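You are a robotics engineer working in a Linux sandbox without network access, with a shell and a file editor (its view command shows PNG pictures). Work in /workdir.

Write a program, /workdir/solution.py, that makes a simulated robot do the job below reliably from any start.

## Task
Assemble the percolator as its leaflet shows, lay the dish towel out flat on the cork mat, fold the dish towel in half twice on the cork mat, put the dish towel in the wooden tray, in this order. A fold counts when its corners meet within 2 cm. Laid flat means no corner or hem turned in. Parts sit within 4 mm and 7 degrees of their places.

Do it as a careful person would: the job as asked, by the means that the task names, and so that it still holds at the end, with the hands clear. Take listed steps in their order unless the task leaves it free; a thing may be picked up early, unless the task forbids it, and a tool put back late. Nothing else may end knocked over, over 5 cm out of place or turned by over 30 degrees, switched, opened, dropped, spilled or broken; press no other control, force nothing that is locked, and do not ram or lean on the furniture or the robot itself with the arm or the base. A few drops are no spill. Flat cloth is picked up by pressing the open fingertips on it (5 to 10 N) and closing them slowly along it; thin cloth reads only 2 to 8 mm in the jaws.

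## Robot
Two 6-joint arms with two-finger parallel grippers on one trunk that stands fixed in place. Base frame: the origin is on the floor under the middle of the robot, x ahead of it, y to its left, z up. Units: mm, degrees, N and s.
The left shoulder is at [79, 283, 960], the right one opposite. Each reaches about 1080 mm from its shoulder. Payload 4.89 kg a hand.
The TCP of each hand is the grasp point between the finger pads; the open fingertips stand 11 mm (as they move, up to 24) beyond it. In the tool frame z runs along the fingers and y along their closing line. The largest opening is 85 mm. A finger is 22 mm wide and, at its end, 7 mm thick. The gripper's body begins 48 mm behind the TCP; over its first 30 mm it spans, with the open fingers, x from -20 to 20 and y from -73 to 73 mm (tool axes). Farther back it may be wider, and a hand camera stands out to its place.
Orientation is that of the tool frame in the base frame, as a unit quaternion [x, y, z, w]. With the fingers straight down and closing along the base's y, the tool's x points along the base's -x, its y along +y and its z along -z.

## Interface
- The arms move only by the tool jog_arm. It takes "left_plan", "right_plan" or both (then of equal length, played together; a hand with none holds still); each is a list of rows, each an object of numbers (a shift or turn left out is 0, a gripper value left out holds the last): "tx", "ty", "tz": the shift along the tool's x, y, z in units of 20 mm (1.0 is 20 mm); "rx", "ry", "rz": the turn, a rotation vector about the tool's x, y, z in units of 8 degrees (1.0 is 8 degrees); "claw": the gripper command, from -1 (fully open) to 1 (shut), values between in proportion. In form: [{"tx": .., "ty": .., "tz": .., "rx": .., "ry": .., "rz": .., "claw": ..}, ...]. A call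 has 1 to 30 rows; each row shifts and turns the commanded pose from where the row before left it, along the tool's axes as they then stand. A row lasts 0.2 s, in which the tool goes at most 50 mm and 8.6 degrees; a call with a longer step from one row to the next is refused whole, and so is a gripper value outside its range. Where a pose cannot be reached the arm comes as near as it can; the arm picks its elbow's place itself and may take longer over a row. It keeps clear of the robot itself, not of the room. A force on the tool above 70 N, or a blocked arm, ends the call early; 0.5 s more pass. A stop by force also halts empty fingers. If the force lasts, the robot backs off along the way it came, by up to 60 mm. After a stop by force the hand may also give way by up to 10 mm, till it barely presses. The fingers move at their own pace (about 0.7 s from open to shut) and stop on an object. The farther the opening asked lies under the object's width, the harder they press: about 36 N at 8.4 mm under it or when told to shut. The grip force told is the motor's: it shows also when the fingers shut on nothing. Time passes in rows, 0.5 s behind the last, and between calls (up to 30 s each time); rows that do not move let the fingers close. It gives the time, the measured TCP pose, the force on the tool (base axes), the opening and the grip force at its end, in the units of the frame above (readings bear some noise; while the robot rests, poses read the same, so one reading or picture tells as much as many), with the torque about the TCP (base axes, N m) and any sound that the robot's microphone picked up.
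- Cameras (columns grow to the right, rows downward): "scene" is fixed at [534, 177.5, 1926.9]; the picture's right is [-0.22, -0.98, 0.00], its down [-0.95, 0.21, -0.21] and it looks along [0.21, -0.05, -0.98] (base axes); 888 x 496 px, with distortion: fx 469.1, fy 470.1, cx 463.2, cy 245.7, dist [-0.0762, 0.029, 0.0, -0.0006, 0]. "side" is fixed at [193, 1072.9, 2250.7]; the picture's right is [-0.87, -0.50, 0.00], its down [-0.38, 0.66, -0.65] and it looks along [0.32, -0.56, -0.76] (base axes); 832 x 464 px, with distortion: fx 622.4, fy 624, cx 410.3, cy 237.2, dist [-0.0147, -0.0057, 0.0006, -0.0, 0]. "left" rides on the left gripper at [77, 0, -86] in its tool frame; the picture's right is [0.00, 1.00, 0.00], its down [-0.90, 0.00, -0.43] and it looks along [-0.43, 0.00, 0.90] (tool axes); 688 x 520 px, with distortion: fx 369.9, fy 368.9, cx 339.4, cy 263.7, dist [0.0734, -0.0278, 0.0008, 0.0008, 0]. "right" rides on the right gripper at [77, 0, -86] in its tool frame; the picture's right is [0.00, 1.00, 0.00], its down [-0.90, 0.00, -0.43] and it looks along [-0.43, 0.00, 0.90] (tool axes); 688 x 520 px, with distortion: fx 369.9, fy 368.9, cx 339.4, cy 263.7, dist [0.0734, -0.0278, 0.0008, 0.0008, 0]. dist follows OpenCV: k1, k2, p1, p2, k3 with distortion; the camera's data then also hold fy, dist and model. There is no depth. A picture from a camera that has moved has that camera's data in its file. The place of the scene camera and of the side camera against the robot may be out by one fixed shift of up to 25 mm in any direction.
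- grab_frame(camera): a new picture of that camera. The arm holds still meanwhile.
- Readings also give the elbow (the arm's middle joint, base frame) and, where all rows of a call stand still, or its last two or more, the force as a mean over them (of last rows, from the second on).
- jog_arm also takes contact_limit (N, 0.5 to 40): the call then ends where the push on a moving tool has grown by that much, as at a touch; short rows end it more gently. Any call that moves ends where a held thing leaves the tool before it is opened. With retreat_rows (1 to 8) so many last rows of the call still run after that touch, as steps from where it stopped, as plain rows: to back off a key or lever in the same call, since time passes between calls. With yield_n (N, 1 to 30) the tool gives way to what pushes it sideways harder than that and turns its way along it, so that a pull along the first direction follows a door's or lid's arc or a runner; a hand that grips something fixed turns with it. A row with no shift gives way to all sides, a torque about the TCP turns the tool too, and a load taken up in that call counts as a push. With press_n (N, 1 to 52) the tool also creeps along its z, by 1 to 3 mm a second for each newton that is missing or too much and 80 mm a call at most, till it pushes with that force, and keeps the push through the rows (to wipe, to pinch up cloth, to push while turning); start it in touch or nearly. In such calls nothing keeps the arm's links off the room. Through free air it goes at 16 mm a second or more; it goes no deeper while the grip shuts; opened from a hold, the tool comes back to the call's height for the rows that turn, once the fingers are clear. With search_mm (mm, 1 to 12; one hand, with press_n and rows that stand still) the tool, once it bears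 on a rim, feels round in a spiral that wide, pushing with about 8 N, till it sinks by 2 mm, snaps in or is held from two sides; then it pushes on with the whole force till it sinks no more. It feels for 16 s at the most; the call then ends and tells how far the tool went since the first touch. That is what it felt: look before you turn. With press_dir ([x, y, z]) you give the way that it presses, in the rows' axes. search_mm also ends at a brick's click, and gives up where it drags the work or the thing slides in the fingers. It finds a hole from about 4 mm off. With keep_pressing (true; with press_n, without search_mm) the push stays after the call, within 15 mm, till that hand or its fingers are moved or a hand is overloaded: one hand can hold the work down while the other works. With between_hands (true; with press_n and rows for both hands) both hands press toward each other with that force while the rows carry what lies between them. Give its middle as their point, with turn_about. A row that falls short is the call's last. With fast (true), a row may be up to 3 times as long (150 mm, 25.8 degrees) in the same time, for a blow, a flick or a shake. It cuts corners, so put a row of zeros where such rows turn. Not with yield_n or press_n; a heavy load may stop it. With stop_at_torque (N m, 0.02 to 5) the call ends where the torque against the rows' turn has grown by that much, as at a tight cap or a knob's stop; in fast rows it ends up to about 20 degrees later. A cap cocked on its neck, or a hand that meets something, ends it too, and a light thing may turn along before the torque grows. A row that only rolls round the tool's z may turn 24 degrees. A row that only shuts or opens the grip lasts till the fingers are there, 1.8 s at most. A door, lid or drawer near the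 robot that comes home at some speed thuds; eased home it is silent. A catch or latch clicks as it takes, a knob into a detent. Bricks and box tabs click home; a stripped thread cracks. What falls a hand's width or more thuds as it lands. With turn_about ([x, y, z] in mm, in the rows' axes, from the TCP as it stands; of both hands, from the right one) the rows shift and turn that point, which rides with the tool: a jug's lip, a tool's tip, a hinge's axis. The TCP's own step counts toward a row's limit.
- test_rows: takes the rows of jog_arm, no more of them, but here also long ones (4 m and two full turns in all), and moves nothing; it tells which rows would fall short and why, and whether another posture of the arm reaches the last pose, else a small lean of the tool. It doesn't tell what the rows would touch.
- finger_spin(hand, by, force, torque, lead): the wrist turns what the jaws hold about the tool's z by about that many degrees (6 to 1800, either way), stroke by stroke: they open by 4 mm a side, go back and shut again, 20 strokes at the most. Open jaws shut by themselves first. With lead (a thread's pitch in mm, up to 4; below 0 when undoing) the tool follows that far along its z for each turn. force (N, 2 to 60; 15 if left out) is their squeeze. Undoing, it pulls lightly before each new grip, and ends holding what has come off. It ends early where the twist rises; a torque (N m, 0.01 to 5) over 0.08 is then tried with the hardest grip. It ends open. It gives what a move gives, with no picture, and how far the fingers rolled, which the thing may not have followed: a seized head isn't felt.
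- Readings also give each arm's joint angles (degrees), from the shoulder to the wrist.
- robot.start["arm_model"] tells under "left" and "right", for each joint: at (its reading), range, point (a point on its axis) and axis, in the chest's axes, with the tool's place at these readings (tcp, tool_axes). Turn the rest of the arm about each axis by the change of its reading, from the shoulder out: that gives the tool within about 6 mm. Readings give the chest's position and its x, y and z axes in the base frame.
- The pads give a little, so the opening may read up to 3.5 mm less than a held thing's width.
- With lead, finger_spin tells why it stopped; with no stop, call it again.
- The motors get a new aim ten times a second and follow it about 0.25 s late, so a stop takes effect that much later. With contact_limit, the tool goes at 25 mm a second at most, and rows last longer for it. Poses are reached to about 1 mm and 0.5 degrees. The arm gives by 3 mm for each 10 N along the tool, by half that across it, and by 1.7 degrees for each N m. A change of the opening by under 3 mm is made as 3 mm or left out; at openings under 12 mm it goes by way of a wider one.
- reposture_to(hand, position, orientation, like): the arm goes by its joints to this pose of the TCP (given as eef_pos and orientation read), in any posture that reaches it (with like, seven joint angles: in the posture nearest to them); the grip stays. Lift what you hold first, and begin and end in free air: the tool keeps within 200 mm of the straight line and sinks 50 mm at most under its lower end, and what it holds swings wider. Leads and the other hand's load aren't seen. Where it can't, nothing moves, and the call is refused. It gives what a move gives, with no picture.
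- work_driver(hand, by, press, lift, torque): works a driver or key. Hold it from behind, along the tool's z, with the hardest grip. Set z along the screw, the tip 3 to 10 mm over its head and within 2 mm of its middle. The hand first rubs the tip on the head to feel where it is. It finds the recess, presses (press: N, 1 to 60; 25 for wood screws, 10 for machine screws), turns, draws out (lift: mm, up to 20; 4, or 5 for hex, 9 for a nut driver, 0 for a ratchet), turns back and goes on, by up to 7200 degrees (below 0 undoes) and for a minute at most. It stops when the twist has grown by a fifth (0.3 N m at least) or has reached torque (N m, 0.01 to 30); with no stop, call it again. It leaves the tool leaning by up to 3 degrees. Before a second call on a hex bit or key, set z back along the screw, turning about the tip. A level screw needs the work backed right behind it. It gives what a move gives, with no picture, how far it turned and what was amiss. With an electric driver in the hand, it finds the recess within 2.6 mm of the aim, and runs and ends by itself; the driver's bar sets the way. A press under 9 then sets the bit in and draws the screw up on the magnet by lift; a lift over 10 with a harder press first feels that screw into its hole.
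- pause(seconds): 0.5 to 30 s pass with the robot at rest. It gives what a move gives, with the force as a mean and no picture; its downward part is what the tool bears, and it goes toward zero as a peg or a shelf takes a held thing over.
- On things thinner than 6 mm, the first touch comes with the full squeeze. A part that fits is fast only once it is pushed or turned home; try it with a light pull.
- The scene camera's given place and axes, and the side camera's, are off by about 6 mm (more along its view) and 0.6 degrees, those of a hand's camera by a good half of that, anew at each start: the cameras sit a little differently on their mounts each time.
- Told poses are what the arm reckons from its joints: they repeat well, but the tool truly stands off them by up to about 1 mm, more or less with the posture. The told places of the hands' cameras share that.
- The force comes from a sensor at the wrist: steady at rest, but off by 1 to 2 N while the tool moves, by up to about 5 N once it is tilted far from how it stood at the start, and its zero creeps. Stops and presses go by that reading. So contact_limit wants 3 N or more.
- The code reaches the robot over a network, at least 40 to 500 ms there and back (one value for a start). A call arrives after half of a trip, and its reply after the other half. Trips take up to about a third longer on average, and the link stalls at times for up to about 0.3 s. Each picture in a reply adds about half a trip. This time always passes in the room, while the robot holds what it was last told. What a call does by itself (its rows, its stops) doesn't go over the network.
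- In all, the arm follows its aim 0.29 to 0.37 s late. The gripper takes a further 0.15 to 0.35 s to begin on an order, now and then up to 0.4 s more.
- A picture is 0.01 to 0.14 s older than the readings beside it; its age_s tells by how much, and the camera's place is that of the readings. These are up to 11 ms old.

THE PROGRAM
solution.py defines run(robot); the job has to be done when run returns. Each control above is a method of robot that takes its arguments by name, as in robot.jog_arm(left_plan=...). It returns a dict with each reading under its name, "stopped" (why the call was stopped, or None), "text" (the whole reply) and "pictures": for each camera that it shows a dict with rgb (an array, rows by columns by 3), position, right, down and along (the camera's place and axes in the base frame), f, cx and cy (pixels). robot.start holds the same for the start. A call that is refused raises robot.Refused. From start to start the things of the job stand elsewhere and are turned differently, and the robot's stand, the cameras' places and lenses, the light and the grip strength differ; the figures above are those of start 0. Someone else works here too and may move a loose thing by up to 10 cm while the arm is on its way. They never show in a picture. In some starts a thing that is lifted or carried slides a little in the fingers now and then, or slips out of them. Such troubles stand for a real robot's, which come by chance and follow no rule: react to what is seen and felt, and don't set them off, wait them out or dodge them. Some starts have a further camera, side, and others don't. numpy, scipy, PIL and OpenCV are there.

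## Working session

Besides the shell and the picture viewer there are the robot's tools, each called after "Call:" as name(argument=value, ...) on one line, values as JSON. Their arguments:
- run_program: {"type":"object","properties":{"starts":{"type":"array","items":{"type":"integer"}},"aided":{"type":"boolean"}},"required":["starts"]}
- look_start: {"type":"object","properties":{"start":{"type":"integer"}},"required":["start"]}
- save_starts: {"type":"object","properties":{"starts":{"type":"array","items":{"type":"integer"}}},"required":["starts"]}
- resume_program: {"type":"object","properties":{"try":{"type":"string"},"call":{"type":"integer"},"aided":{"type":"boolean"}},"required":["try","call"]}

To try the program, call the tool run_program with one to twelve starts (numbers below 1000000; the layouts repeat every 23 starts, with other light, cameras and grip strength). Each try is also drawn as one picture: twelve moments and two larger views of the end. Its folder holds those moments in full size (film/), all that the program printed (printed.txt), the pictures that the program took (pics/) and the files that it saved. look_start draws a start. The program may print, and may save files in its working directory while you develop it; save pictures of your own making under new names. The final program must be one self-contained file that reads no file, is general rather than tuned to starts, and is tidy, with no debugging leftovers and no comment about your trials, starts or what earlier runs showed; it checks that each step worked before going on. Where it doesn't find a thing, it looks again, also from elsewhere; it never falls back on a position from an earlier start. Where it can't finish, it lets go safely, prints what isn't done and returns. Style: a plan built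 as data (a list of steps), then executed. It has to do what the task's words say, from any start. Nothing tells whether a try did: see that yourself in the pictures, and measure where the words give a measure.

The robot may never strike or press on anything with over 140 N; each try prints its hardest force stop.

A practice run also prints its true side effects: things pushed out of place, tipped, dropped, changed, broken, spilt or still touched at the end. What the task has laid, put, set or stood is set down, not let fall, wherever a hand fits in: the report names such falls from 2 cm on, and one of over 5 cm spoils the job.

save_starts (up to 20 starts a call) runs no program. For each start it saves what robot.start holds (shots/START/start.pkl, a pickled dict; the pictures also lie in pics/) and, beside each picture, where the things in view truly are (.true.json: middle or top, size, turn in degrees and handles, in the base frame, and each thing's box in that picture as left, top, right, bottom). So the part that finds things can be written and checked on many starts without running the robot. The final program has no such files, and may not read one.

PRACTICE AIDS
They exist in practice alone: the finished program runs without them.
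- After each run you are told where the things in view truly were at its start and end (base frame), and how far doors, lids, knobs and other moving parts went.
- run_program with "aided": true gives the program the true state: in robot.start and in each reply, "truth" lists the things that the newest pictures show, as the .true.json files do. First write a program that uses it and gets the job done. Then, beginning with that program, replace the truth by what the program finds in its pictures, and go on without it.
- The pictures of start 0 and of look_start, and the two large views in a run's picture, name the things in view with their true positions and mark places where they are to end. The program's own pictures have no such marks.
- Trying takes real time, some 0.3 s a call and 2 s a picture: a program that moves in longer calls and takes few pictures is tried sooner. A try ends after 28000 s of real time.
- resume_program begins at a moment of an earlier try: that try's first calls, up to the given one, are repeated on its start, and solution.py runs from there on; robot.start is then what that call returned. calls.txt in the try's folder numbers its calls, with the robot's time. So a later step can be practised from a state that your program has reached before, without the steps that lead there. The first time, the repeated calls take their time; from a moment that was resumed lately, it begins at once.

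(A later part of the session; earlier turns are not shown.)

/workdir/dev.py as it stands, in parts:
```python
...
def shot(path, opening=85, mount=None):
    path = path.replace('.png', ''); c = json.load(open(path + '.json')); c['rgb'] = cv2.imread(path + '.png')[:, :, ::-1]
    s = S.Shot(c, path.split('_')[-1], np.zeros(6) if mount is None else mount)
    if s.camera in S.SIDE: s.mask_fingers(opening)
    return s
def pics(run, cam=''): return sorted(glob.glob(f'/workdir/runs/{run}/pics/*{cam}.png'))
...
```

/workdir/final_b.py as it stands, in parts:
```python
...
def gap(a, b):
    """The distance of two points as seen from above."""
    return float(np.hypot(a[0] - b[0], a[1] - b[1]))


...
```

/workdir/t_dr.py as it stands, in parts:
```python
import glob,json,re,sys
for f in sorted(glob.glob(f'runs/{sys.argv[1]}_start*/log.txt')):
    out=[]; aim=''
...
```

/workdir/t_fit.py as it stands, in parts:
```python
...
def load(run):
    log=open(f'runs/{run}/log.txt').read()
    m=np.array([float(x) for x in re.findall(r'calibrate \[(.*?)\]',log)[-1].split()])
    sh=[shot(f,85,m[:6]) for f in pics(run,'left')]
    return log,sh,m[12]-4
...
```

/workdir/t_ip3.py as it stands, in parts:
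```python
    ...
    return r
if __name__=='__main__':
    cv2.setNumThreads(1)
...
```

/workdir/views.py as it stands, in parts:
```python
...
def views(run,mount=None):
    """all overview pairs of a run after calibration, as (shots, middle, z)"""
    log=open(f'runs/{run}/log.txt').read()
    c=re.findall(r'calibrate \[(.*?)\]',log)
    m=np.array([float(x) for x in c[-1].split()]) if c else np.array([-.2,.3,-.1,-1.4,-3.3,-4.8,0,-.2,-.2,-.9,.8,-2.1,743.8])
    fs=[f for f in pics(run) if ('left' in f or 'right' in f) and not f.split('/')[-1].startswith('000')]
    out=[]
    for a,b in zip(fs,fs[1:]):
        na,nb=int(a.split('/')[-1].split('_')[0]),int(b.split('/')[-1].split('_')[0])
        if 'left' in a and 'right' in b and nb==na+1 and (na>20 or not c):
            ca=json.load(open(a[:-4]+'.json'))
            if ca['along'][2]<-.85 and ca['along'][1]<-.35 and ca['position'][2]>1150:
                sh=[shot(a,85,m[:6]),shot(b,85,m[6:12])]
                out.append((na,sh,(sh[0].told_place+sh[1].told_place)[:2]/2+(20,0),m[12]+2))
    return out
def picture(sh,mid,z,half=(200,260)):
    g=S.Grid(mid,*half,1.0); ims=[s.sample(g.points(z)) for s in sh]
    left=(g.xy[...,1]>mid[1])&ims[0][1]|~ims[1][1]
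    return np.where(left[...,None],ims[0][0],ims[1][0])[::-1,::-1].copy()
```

Call:
run_program(starts=[198,199,200,201,202,203,204,205,206,207,208,209])

```text
start 198: the program ran to its end; ended at 499 s after 236 calls; force stops 0; side effects: none; picture: runs/054_start198/film.png
truly, at the start (base frame, mm): coffee pot middle [891.0, 314.0, 797.0], turned -15.0 degrees; pump stem middle [723.0, 445.0, 804.0], turned -17.0 degrees; coffee basket middle [633.0, 307.0, 758.0], turned -15.0 degrees; spreader plate middle [730.0, 344.0, 746.0], turned 110.0 degrees; coffee pot lid middle [833.0, 438.0, 759.0], turned -87.0 degrees; dish towel middle [849.0, -154.0, 766.0], its own corners [[733.0, -100.0, 759.0], [814.0, -141.0, 745.0], [985.0, -183.0, 745.0], [802.0, -185.0, 797.0]], 17% lying open; cork mat top [810.0, -60.0, 744.0], turned -90.0 degrees; wooden tray top [790.0, -483.0, 746.0], turned -90.0 degrees
truly, at the end (base frame, mm): coffee pot middle [891.0, 314.0, 797.0], turned -15.0 degrees; pump stem middle [882.0, 317.0, 808.0], turned 19.0 degrees; coffee basket middle [882.0, 316.0, 834.0], turned -20.0 degrees; spreader plate middle [882.0, 316.0, 858.0], turned 122.0 degrees; coffee pot lid middle [880.0, 317.0, 868.0], turned -16.0 degrees; dish towel middle [790.0, -467.0, 752.0], its own corners [[689.0, -414.0, 760.0], [683.0, -413.0, 747.0], [685.0, -406.0, 748.0], [687.0, -412.0, 753.0]], 25% lying open; cork mat top [810.0, -60.0, 744.0], turned -90.0 degrees; wooden tray top [790.0, -483.0, 746.0], turned -90.0 degrees; wooden tray middle [790.0, -483.0, 757.0], turned -90.0 degrees
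Could not fit the coffee basket: the coffee basket has slid in the fingers.
The job is done.

start 199: the program ran to its end; ended at 509 s after 241 calls; force stops 0; side effects: none; picture: runs/054_start199/film.png
truly, at the start (base frame, mm): coffee pot middle [942.0, 317.0, 797.0], turned -10.0 degrees; pump stem middle [716.0, 504.0, 804.0], turned 6.0 degrees; coffee basket middle [696.0, 409.0, 758.0], turned -68.0 degrees; spreader plate middle [788.0, 336.0, 746.0], turned 70.0 degrees; coffee pot lid middle [850.0, 467.0, 759.0], turned -58.0 degrees; dish towel middle [824.0, -51.0, 769.0], its own corners [[687.0, -38.0, 747.0], [792.0, -63.0, 745.0], [955.0, -72.0, 745.0], [782.0, -22.0, 772.0]], 16% lying open; cork mat top [810.0, -10.0, 744.0], turned -90.0 degrees; wooden tray top [790.0, -433.0, 746.0], turned -90.0 degrees
truly, at the end (base frame, mm): coffee pot middle [942.0, 317.0, 797.0], turned -10.0 degrees; pump stem middle [931.0, 320.0, 808.0], turned 41.0 degrees; coffee basket middle [931.0, 319.0, 834.0], turned -46.0 degrees; spreader plate middle [930.0, 320.0, 858.0], turned 78.0 degrees; coffee pot lid middle [932.0, 319.0, 868.0], turned 5.0 degrees; dish towel middle [791.0, -426.0, 750.0], its own corners [[688.0, -366.0, 758.0], [687.0, -359.0, 747.0], [686.0, -359.0, 749.0], [687.0, -362.0, 752.0]], 26% lying open; cork mat top [810.0, -10.0, 744.0], turned -90.0 degrees; wooden tray top [790.0, -433.0, 746.0], turned -90.0 degrees; wooden tray middle [790.0, -433.0, 757.0], turned -90.0 degrees
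Could not fit the pump stem: the pump stem is no longer where it was seen.
The job is done.

start 200: the program ran to its end; ended at 569 s after 256 calls; force stops 0; side effects: none; picture: runs/054_start200/film.png
truly, at the start (base frame, mm): coffee pot middle [918.0, 322.0, 797.0], turned 49.0 degrees; pump stem middle [707.0, 497.0, 804.0], turned 74.0 degrees; coffee basket middle [663.0, 364.0, 758.0], turned -157.0 degrees; spreader plate middle [784.0, 392.0, 746.0], turned 170.0 degrees; coffee pot lid middle [843.0, 506.0, 759.0], turned 86.0 degrees; dish towel middle [850.0, -49.0, 766.0], its own corners [[715.0, -16.0, 745.0], [800.0, -64.0, 745.0], [939.0, -98.0, 745.0], [803.0, -1.0, 758.0]], 20% lying open; cork mat top [810.0, -10.0, 744.0], turned -90.0 degrees; wooden tray top [790.0, -433.0, 746.0], turned -90.0 degrees
truly, at the end (base frame, mm): coffee pot middle [918.0, 322.0, 797.0], turned 49.0 degrees; pump stem middle [911.0, 313.0, 808.0], turned 118.0 degrees; coffee basket middle [911.0, 313.0, 834.0], turned -144.0 degrees; spreader plate middle [911.0, 313.0, 858.0], turned 157.0 degrees; coffee pot lid middle [910.0, 312.0, 868.0], turned 159.0 degrees; dish towel middle [791.0, -418.0, 752.0], its own corners [[687.0, -360.0, 753.0], [685.0, -365.0, 747.0], [684.0, -361.0, 748.0], [687.0, -361.0, 750.0]], 24% lying open; cork mat top [810.0, -10.0, 744.0], turned -90.0 degrees; wooden tray top [790.0, -433.0, 746.0], turned -90.0 degrees; wooden tray middle [790.0, -433.0, 757.0], turned -90.0 degrees
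Could not fit the spreader plate: the spreader plate is no longer where it was seen.
Could not fit the spreader plate: the spreader plate slipped out of the fingers.
The job is done.

start 201: the program ran to its end; ended at 472 s after 238 calls; force stops 0; side effects: none; picture: runs/054_start201/film.png
truly, at the start (base frame, mm): coffee pot middle [940.0, 421.0, 797.0], turned -125.0 degrees; pump stem middle [795.0, 514.0, 804.0], turned 50.0 degrees; coffee basket middle [695.0, 452.0, 758.0], turned 86.0 degrees; spreader plate middle [785.0, 401.0, 746.0], turned -49.0 degrees; coffee pot lid middle [930.0, 598.0, 759.0], turned 143.0 degrees; dish towel middle [835.0, 95.0, 766.0], its own corners [[714.0, 175.0, 756.0], [790.0, 110.0, 745.0], [929.0, 15.0, 745.0], [866.0, 146.0, 755.0]], 19% lying open; cork mat top [810.0, 90.0, 744.0], turned -90.0 degrees; wooden tray top [790.0, -333.0, 746.0], turned -90.0 degrees
truly, at the end (base frame, mm): coffee pot middle [940.0, 421.0, 797.0], turned -125.0 degrees; pump stem middle [946.0, 430.0, 808.0], turned 87.0 degrees; coffee basket middle [946.0, 429.0, 834.0], turned 100.0 degrees; spreader plate middle [946.0, 429.0, 858.0], turned -52.0 degrees; coffee pot lid middle [946.0, 430.0, 868.0], turned -170.0 degrees; dish towel middle [786.0, -338.0, 750.0], its own corners [[689.0, -405.0, 753.0], [681.0, -400.0, 747.0], [680.0, -406.0, 750.0], [685.0, -406.0, 751.0]], 26% lying open; cork mat top [810.0, 90.0, 744.0], turned -90.0 degrees; wooden tray top [790.0, -333.0, 746.0], turned -90.0 degrees; wooden tray middle [790.0, -333.0, 757.0], turned -90.0 degrees
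The job is done.

start 202: the program ran to its end; ended at 531 s after 251 calls; force stops 0; side effects: none; picture: runs/054_start202/film.png
truly, at the start (base frame, mm): coffee pot middle [912.0, 325.0, 797.0], turned 146.0 degrees; pump stem middle [668.0, 346.0, 804.0], turned -88.0 degrees; coffee basket middle [670.0, 490.0, 758.0], turned 30.0 degrees; spreader plate middle [762.0, 361.0, 746.0], turned 87.0 degrees; coffee pot lid middle [814.0, 491.0, 759.0], turned -177.0 degrees; dish towel middle [777.0, -30.0, 769.0], its own corners [[662.0, 15.0, 745.0], [748.0, -22.0, 745.0], [883.0, -110.0, 745.0], [735.0, -7.0, 804.0]], 17% lying open; cork mat top [810.0, -10.0, 744.0], turned -90.0 degrees; wooden tray top [790.0, -433.0, 746.0], turned -90.0 degrees
truly, at the end (base frame, mm): coffee pot middle [912.0, 325.0, 797.0], turned 146.0 degrees; pump stem middle [921.0, 318.0, 808.0], turned -80.0 degrees; coffee basket middle [922.0, 318.0, 834.0], turned 67.0 degrees; spreader plate middle [921.0, 318.0, 858.0], turned 120.0 degrees; coffee pot lid middle [920.0, 319.0, 868.0], turned -116.0 degrees; dish towel middle [791.0, -420.0, 750.0], its own corners [[687.0, -364.0, 759.0], [683.0, -362.0, 747.0], [685.0, -359.0, 748.0], [686.0, -364.0, 757.0]], 26% lying open; cork mat top [810.0, -10.0, 744.0], turned -90.0 degrees; wooden tray top [790.0, -433.0, 746.0], turned -90.0 degrees; wooden tray middle [790.0, -433.0, 757.0], turned -90.0 degrees
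Could not fit the spreader plate: the spreader plate is no longer where it was seen.
The job is done.

start 203: the program ran to its end; ended at 475 s after 243 calls; force stops 0; side effects: none; picture: runs/054_start203/film.png
truly, at the start (base frame, mm): coffee pot middle [858.0, 249.0, 797.0], turned 108.0 degrees; pump stem middle [668.0, 326.0, 804.0], turned 173.0 degrees; coffee basket middle [675.0, 232.0, 758.0], turned -76.0 degrees; spreader plate middle [774.0, 409.0, 746.0], turned -66.0 degrees; coffee pot lid middle [889.0, 416.0, 759.0], turned -15.0 degrees; dish towel middle [772.0, -157.0, 765.0], its own corners [[637.0, -138.0, 745.0], [733.0, -147.0, 745.0], [889.0, -113.0, 751.0], [722.0, -259.0, 745.0]], 24% lying open; cork mat top [810.0, -110.0, 744.0], turned -90.0 degrees; wooden tray top [790.0, -533.0, 746.0], turned -90.0 degrees
truly, at the end (base frame, mm): coffee pot middle [858.0, 249.0, 797.0], turned 108.0 degrees; pump stem middle [862.0, 238.0, 808.0], turned -169.0 degrees; coffee basket middle [862.0, 239.0, 834.0], turned -80.0 degrees; spreader plate middle [862.0, 239.0, 858.0], turned -13.0 degrees; coffee pot lid middle [861.0, 239.0, 868.0], turned 81.0 degrees; dish towel middle [792.0, -517.0, 752.0], its own corners [[686.0, -465.0, 756.0], [688.0, -462.0, 747.0], [687.0, -458.0, 749.0], [685.0, -462.0, 752.0]], 25% lying open; cork mat top [810.0, -110.0, 744.0], turned -90.0 degrees; wooden tray top [790.0, -533.0, 746.0], turned -90.0 degrees; wooden tray middle [790.0, -533.0, 757.0], turned -90.0 degrees
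The job is done.

start 204: the program ran to its end; ended at 557 s after 276 calls; force stops 0; side effects: none; picture: runs/054_start204/film.png
truly, at the start (base frame, mm): coffee pot middle [921.0, 246.0, 797.0], turned 171.0 degrees; pump stem middle [646.0, 258.0, 804.0], turned 145.0 degrees; coffee basket middle [693.0, 419.0, 758.0], turned 180.0 degrees; spreader plate middle [791.0, 263.0, 746.0], turned -178.0 degrees; coffee pot lid middle [823.0, 399.0, 759.0], turned -81.0 degrees; dish towel middle [843.0, -179.0, 764.0], its own corners [[759.0, -91.0, 766.0], [816.0, -155.0, 745.0], [962.0, -236.0, 747.0], [794.0, -278.0, 745.0]], 21% lying open; cork mat top [810.0, -110.0, 744.0], turned -90.0 degrees; wooden tray top [790.0, -533.0, 746.0], turned -90.0 degrees; wooden tray middle [790.0, -533.0, 757.0], turned -90.0 degrees
truly, at the end (base frame, mm): coffee pot middle [921.0, 246.0, 797.0], turned 171.0 degrees; pump stem middle [933.0, 244.0, 808.0], turned 144.0 degrees; coffee basket middle [933.0, 244.0, 834.0], turned -160.0 degrees; coffee pot lid middle [932.0, 244.0, 868.0], turned -24.0 degrees; dish towel middle [787.0, -517.0, 752.0], its own corners [[684.0, -465.0, 755.0], [679.0, -462.0, 747.0], [679.0, -458.0, 750.0], [682.0, -465.0, 753.0]], 25% lying open; cork mat top [810.0, -110.0, 744.0], turned -90.0 degrees; wooden tray top [790.0, -533.0, 746.0], turned -90.0 degrees; wooden tray middle [790.0, -533.0, 757.0], turned -90.0 degrees
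Could not fit the coffee basket: the coffee basket is no longer where it was seen.
Could not fit the coffee basket: the coffee basket has slid in the fingers.
The job is done.

start 205: the program ran to its end; ended at 507 s after 240 calls; force stops 0; side effects: none; picture: runs/054_start205/film.png
truly, at the start (base frame, mm): coffee pot middle [900.0, 367.0, 797.0], turned -7.0 degrees; pump stem middle [645.0, 519.0, 804.0], turned 16.0 degrees; coffee basket middle [656.0, 401.0, 758.0], turned -11.0 degrees; spreader plate middle [750.0, 370.0, 746.0], turned -10.0 degrees; coffee pot lid middle [844.0, 504.0, 759.0], turned 137.0 degrees; dish towel middle [775.0, -63.0, 765.0], its own corners [[663.0, -15.0, 755.0], [759.0, -58.0, 745.0], [890.0, -71.0, 745.0], [696.0, -136.0, 752.0]], 23% lying open; cork mat top [810.0, -10.0, 744.0], turned -90.0 degrees; wooden tray top [790.0, -433.0, 746.0], turned -90.0 degrees
truly, at the end (base frame, mm): coffee pot middle [900.0, 367.0, 797.0], turned -7.0 degrees; pump stem middle [889.0, 369.0, 808.0], turned 54.0 degrees; coffee basket middle [890.0, 369.0, 834.0], turned 3.0 degrees; spreader plate middle [890.0, 369.0, 858.0], turned -4.0 degrees; coffee pot lid middle [888.0, 368.0, 868.0], turned -146.0 degrees; dish towel middle [790.0, -420.0, 750.0], its own corners [[686.0, -362.0, 754.0], [684.0, -361.0, 747.0], [685.0, -357.0, 747.0], [683.0, -359.0, 751.0]], 26% lying open; cork mat top [810.0, -10.0, 744.0], turned -90.0 degrees; wooden tray top [790.0, -433.0, 746.0], turned -90.0 degrees; wooden tray middle [790.0, -433.0, 757.0], turned -90.0 degrees
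The job is done.

start 206: the program ran to its end; ended at 562 s after 242 calls; force stops 0; side effects: none; picture: runs/054_start206/film.png
truly, at the start (base frame, mm): coffee pot middle [882.0, 229.0, 797.0], turned 106.0 degrees; pump stem middle [617.0, 334.0, 804.0], turned -80.0 degrees; coffee basket middle [652.0, 215.0, 758.0], turned -70.0 degrees; spreader plate middle [748.0, 235.0, 746.0], turned -85.0 degrees; coffee pot lid middle [742.0, 381.0, 759.0], turned -107.0 degrees; dish towel middle [827.0, -103.0, 766.0], its own corners [[710.0, -32.0, 745.0], [797.0, -85.0, 745.0], [928.0, -149.0, 753.0], [749.0, -133.0, 745.0]], 21% lying open; cork mat top [810.0, -110.0, 744.0], turned -90.0 degrees; wooden tray top [790.0, -533.0, 746.0], turned -90.0 degrees
truly, at the end (base frame, mm): coffee pot middle [882.0, 229.0, 797.0], turned 106.0 degrees; pump stem middle [885.0, 219.0, 808.0], turned -61.0 degrees; coffee basket middle [885.0, 219.0, 834.0], turned -74.0 degrees; coffee pot lid middle [885.0, 219.0, 868.0], turned -63.0 degrees; dish towel middle [788.0, -517.0, 752.0], its own corners [[684.0, -461.0, 757.0], [685.0, -463.0, 747.0], [685.0, -458.0, 748.0], [683.0, -461.0, 752.0]], 24% lying open; cork mat top [810.0, -110.0, 744.0], turned -90.0 degrees; wooden tray top [790.0, -533.0, 746.0], turned -90.0 degrees; wooden tray middle [790.0, -533.0, 757.0], turned -90.0 degrees
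The job is done.

start 207: the program ran to its end; ended at 524 s after 259 calls; force stops 0; side effects: none; picture: runs/054_start207/film.png
truly, at the start (base frame, mm): coffee pot middle [943.0, 353.0, 797.0], turned -134.0 degrees; pump stem middle [707.0, 452.0, 804.0], turned -167.0 degrees; coffee basket middle [647.0, 350.0, 758.0], turned 124.0 degrees; spreader plate middle [749.0, 311.0, 746.0], turned 102.0 degrees; coffee pot lid middle [830.0, 506.0, 759.0], turned 168.0 degrees; dish towel middle [829.0, 22.0, 765.0], its own corners [[726.0, 111.0, 750.0], [790.0, 33.0, 745.0], [949.0, -56.0, 747.0], [806.0, -34.0, 760.0]], 20% lying open; cork mat top [810.0, -10.0, 744.0], turned -90.0 degrees; wooden tray top [790.0, -433.0, 746.0], turned -90.0 degrees
truly, at the end (base frame, mm): coffee pot middle [943.0, 353.0, 797.0], turned -134.0 degrees; pump stem middle [952.0, 362.0, 808.0], turned -142.0 degrees; coffee basket middle [952.0, 362.0, 834.0], turned 121.0 degrees; spreader plate middle [952.0, 362.0, 858.0], turned 91.0 degrees; coffee pot lid middle [952.0, 362.0, 868.0], turned -137.0 degrees; dish towel middle [789.0, -422.0, 750.0], its own corners [[683.0, -362.0, 747.0], [682.0, -371.0, 752.0], [682.0, -358.0, 750.0], [683.0, -364.0, 749.0]], 26% lying open; cork mat top [810.0, -10.0, 744.0], turned -90.0 degrees; wooden tray top [790.0, -433.0, 746.0], turned -90.0 degrees; wooden tray middle [790.0, -433.0, 757.0], turned -90.0 degrees
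The job is done.

start 208: the program ran to its end; ended at 537 s after 238 calls; force stops 0; side effects: none; picture: runs/054_start208/film.png
truly, at the start (base frame, mm): coffee pot middle [945.0, 334.0, 797.0], turned 3.0 degrees; pump stem middle [669.0, 419.0, 804.0], turned -92.0 degrees; coffee basket middle [661.0, 321.0, 758.0], turned -96.0 degrees; spreader plate middle [808.0, 314.0, 746.0], turned 24.0 degrees; coffee pot lid middle [780.0, 451.0, 759.0], turned 84.0 degrees; dish towel middle [820.0, -47.0, 766.0], its own corners [[691.0, 6.0, 745.0], [785.0, -42.0, 745.0], [925.0, -106.0, 748.0], [745.0, -94.0, 747.0]], 22% lying open; cork mat top [810.0, -10.0, 744.0], turned -90.0 degrees; wooden tray top [790.0, -433.0, 746.0], turned -90.0 degrees
truly, at the end (base frame, mm): coffee pot middle [945.0, 334.0, 797.0], turned 3.0 degrees; pump stem middle [933.0, 333.0, 808.0], turned -72.0 degrees; coffee basket middle [934.0, 333.0, 834.0], turned -96.0 degrees; spreader plate middle [933.0, 333.0, 858.0], turned 27.0 degrees; coffee pot lid middle [934.0, 333.0, 868.0], turned 124.0 degrees; dish towel middle [791.0, -417.0, 752.0], its own corners [[687.0, -364.0, 755.0], [687.0, -363.0, 747.0], [688.0, -356.0, 747.0], [686.0, -363.0, 752.0]], 24% lying open; cork mat top [810.0, -10.0, 744.0], turned -90.0 degrees; wooden tray top [790.0, -433.0, 746.0], turned -90.0 degrees; wooden tray middle [790.0, -433.0, 757.0], turned -90.0 degrees
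The job is done.

start 209: the program ran to its end; ended at 537 s after 252 calls; force stops 0; side effects: none; picture: runs/054_start209/film.png
truly, at the start (base frame, mm): coffee pot middle [930.0, 392.0, 797.0], turned 65.0 degrees; pump stem middle [697.0, 555.0, 804.0], turned 10.0 degrees; coffee basket middle [672.0, 450.0, 758.0], turned 102.0 degrees; spreader plate middle [793.0, 398.0, 746.0], turned -170.0 degrees; coffee pot lid middle [833.0, 560.0, 759.0], turned -136.0 degrees; dish towel middle [831.0, 94.0, 765.0], its own corners [[706.0, 59.0, 760.0], [794.0, 73.0, 745.0], [962.0, 106.0, 745.0], [770.0, 143.0, 750.0]], 19% lying open; cork mat top [810.0, 40.0, 744.0], turned -90.0 degrees; wooden tray top [790.0, -383.0, 746.0], turned -90.0 degrees
truly, at the end (base frame, mm): coffee pot middle [930.0, 392.0, 797.0], turned 65.0 degrees; pump stem middle [925.0, 383.0, 808.0], turned 54.0 degrees; coffee basket middle [926.0, 383.0, 834.0], turned 121.0 degrees; spreader plate middle [926.0, 383.0, 858.0], turned -151.0 degrees; coffee pot lid middle [925.0, 382.0, 868.0], turned -70.0 degrees; dish towel middle [793.0, -374.0, 752.0], its own corners [[689.0, -312.0, 748.0], [688.0, -312.0, 755.0], [693.0, -313.0, 761.0], [690.0, -316.0, 747.0]], 25% lying open; cork mat top [810.0, 40.0, 744.0], turned -90.0 degrees; wooden tray top [790.0, -383.0, 746.0], turned -90.0 degrees; wooden tray middle [790.0, -383.0, 757.0], turned -90.0 degrees
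Could not fit the coffee pot lid: the coffee pot lid in the fingers, or the pot, is not seen.
The job is done.
```

```bash
cd /workdir; cat > t_fin.py <<'E'
from views import *
M=np.array([-.2,.3,-.1,-1.4,-3.3,-4.8,0,-.2,-.2,-.9,.8,-2.1,743.8])
def pairs(run):
    fs=[f for f in pics(run) if ('left' in f or 'right' in f) and not f.split('/')[-1].startswith('000')]
    out=[]
    for a,b in zip(fs,fs[1:]):
        na,nb=int(a.split('/')[-1].split('_')[0]),int(b.split('/')[-1].split('_')[0])
        if 'left' in a and 'right' in b and nb==na+1 and na>40:
            ca=json.load(open(a[:-4]+'.json'))
            if ca['along'][2]<-.85 and ca['along'][1]<-.35 and ca['position'][2]>1050:
                sh=[shot(a,85,M[:6]),shot(b,85,M[6:12])]
                out.append((na,sh,(sh[0].told_place+sh[1].told_place)[:2]/2+(20,0)))
    return out
if __name__=='__main__':
    rows=[]
    for d in sorted(glob.glob(f'runs/{sys.argv[1]}_start*'))[int(sys.argv[2]):int(sys.argv[3])]:
        P=pairs(d[5:]); print(d,[p[0] for p in P])
        ims=[cv2.resize(picture(sh,mid,746,(210,260)),(312,252),interpolation=cv2.INTER_AREA) for n,sh,mid in P[-6:]]
        ims=[ims[0]*0]*(6-len(ims))+ims; cv2.putText(ims[0],d[-3:],(5,20),0,.7,(255,255,255),2); rows.append(np.hstack(ims))
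    cv2.imwrite('v/m.png',np.vstack(rows)[...,::-1].astype(np.uint8))
E
python3 t_fin.py 054 0 6; grep -n "self" solution.py | grep -v "^[0-9]*:        " | grep -v "def " | head
```

```text
runs/054_start198 [143, 197, 214, 228, 236, 247, 258]
runs/054_start199 [139, 203, 220, 234, 242, 253, 264]
runs/054_start200 [166, 221, 237, 252, 260, 271, 282]
runs/054_start201 [128, 181, 198, 215, 230, 238, 249, 260]
runs/054_start202 [141, 198, 215, 231, 246, 253, 265, 276]
runs/054_start203 [132, 185, 202, 218, 233, 240, 252, 263]
```

View /workdir/v/m.png

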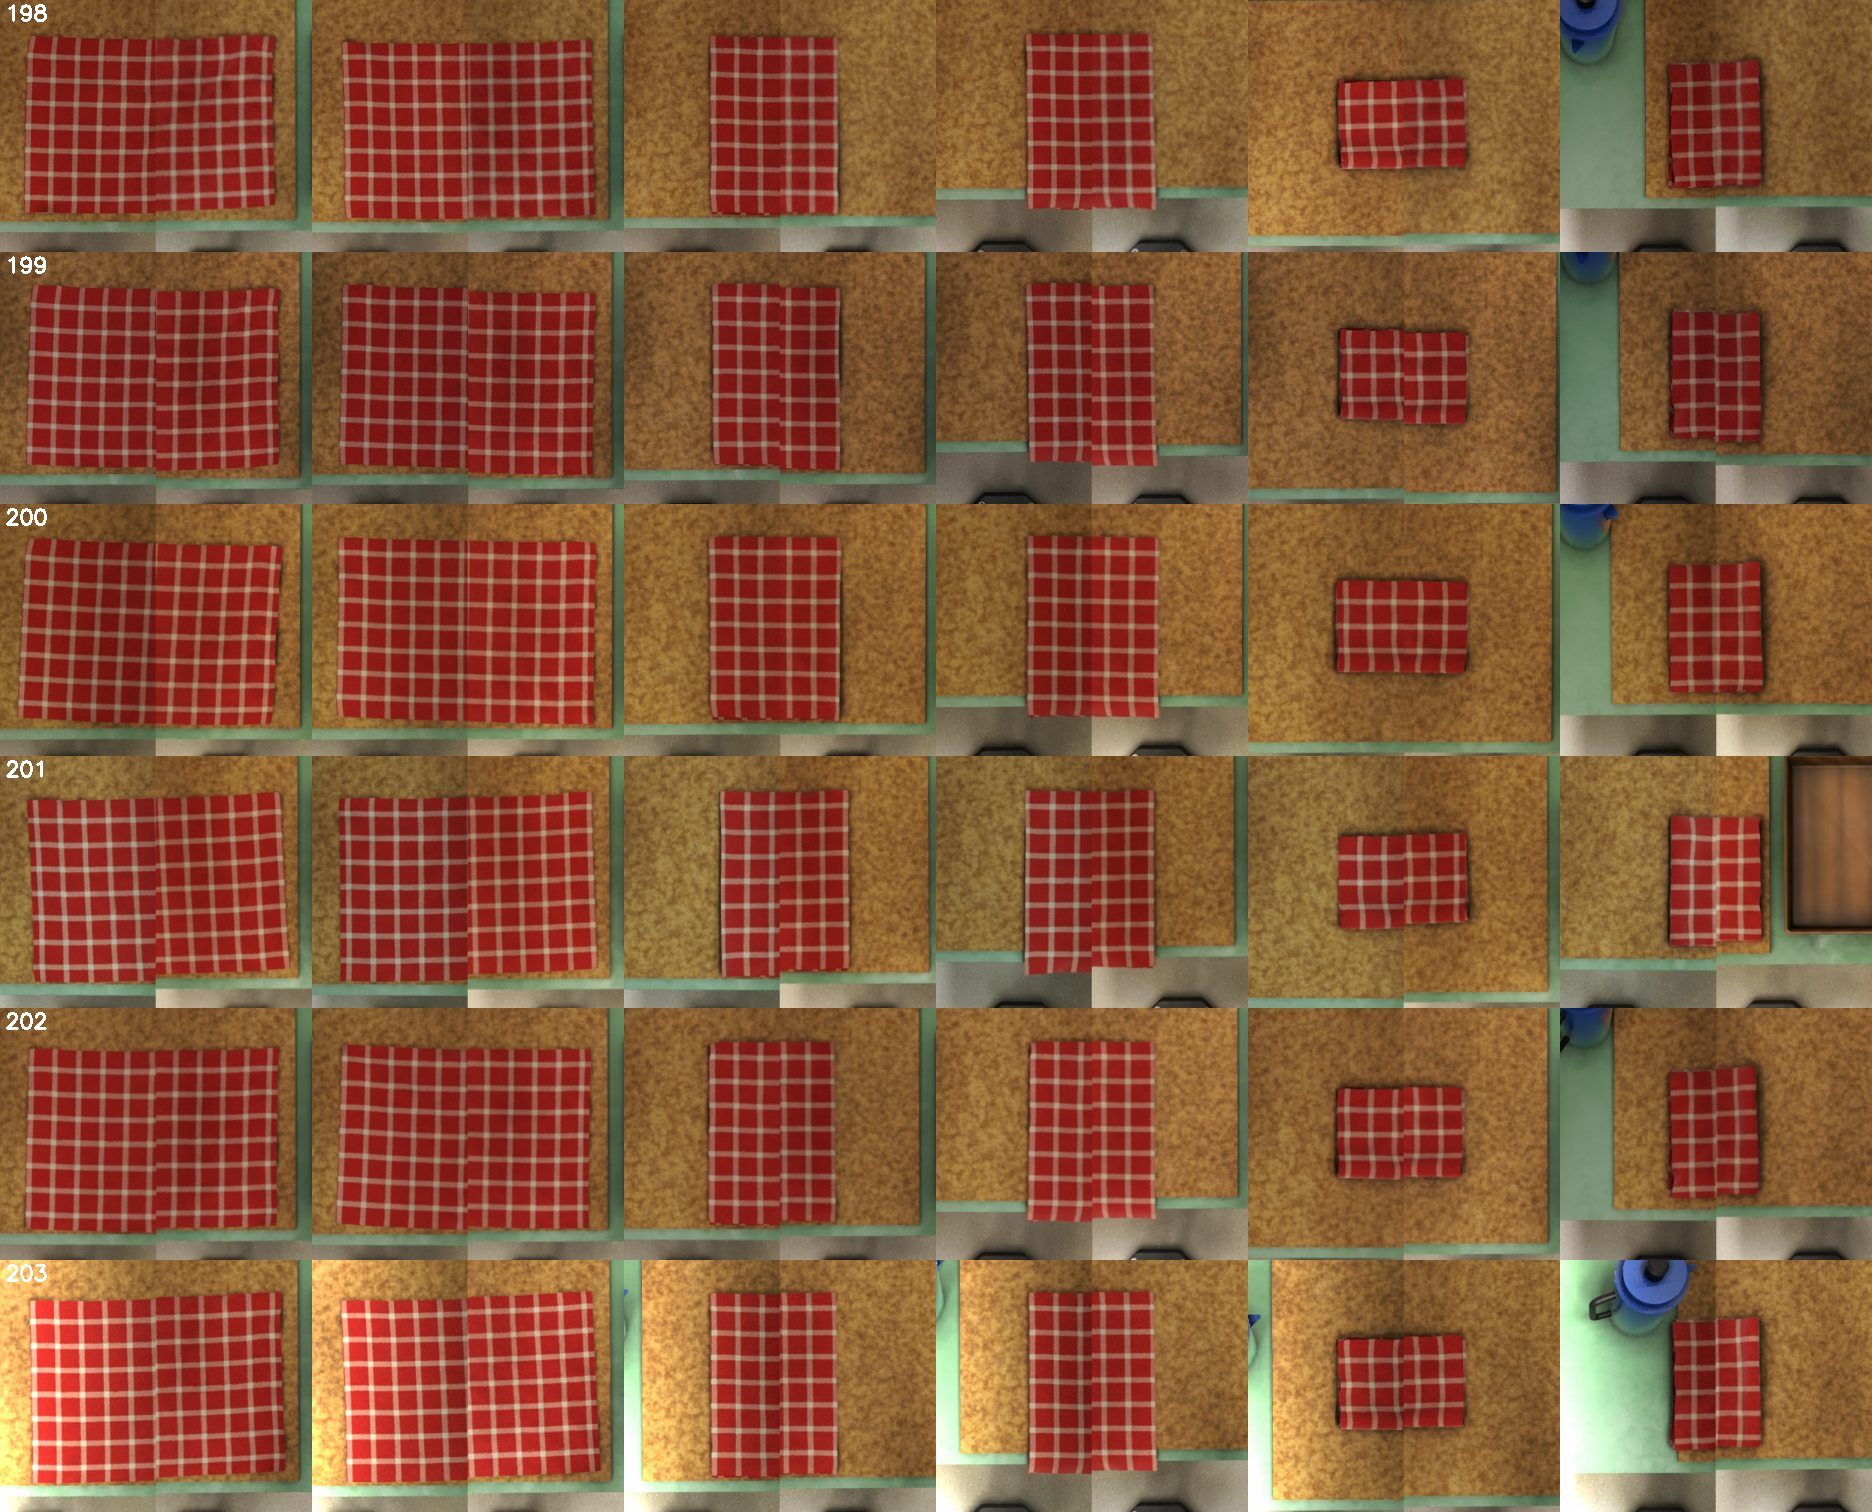

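```bash
cd /workdir; python3 t_fin.py 054 6 12; cp v/m.png v/m2.png; cat > t_fin2.py <<'E'
from t_fin import *
ims=[]
for d in sorted(glob.glob(f'runs/{sys.argv[1]}_start*')):
    fs=[f for f in pics(d[5:]) if 'left' in f]; J=[json.load(open(f[:-4]+'.json')) for f in fs]
    col=[]
    for part in (S.SPREADER,S.LID):
        zc=740+part.seat+part.height+75+86
        ks=[k for k in range(len(J)-1) if all(abs(J[i]['position'][2]-zc)<5 and J[i]['along'][2]<-.88 for i in (k,k+1)) and 90<S.gap(J[k]['position'],J[k+1]['position'])<125 and J[k]['position'][1]>100]
        im=cv2.imread(fs[ks[-1]])[90:400,185:495]; col.append(cv2.resize(im,(240,240),interpolation=cv2.INTER_AREA))
    cv2.putText(col[0],d[-3:],(5,20),0,.7,(255,255,255),2); ims.append(np.vstack(col))
cv2.imwrite('v/m.png',np.vstack([np.hstack(ims[:6]),np.hstack(ims[6:])]))
E
python3 t_fin2.py 054
```

```text
runs/054_start204 [167, 223, 239, 256, 270, 278, 289, 300]
runs/054_start205 [129, 185, 202, 219, 233, 241, 252, 263]
runs/054_start206 [132, 187, 204, 221, 235, 243, 254, 265]
runs/054_start207 [134, 189, 206, 222, 239, 253, 261, 272, 283]
runs/054_start208 [128, 183, 200, 217, 231, 239, 250, 261]
runs/054_start209 [145, 199, 216, 232, 247, 254, 265, 276]Traceback (most recent call last):
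  File "/workdir/t_fin2.py", line 9, in <module>
    im=cv2.imread(fs[ks[-1]])[90:400,185:495]; col.append(cv2.resize(im,(240,240),interpolation=cv2.INTER_AREA))
                     ~~^^^^
IndexError: list index out of range
```

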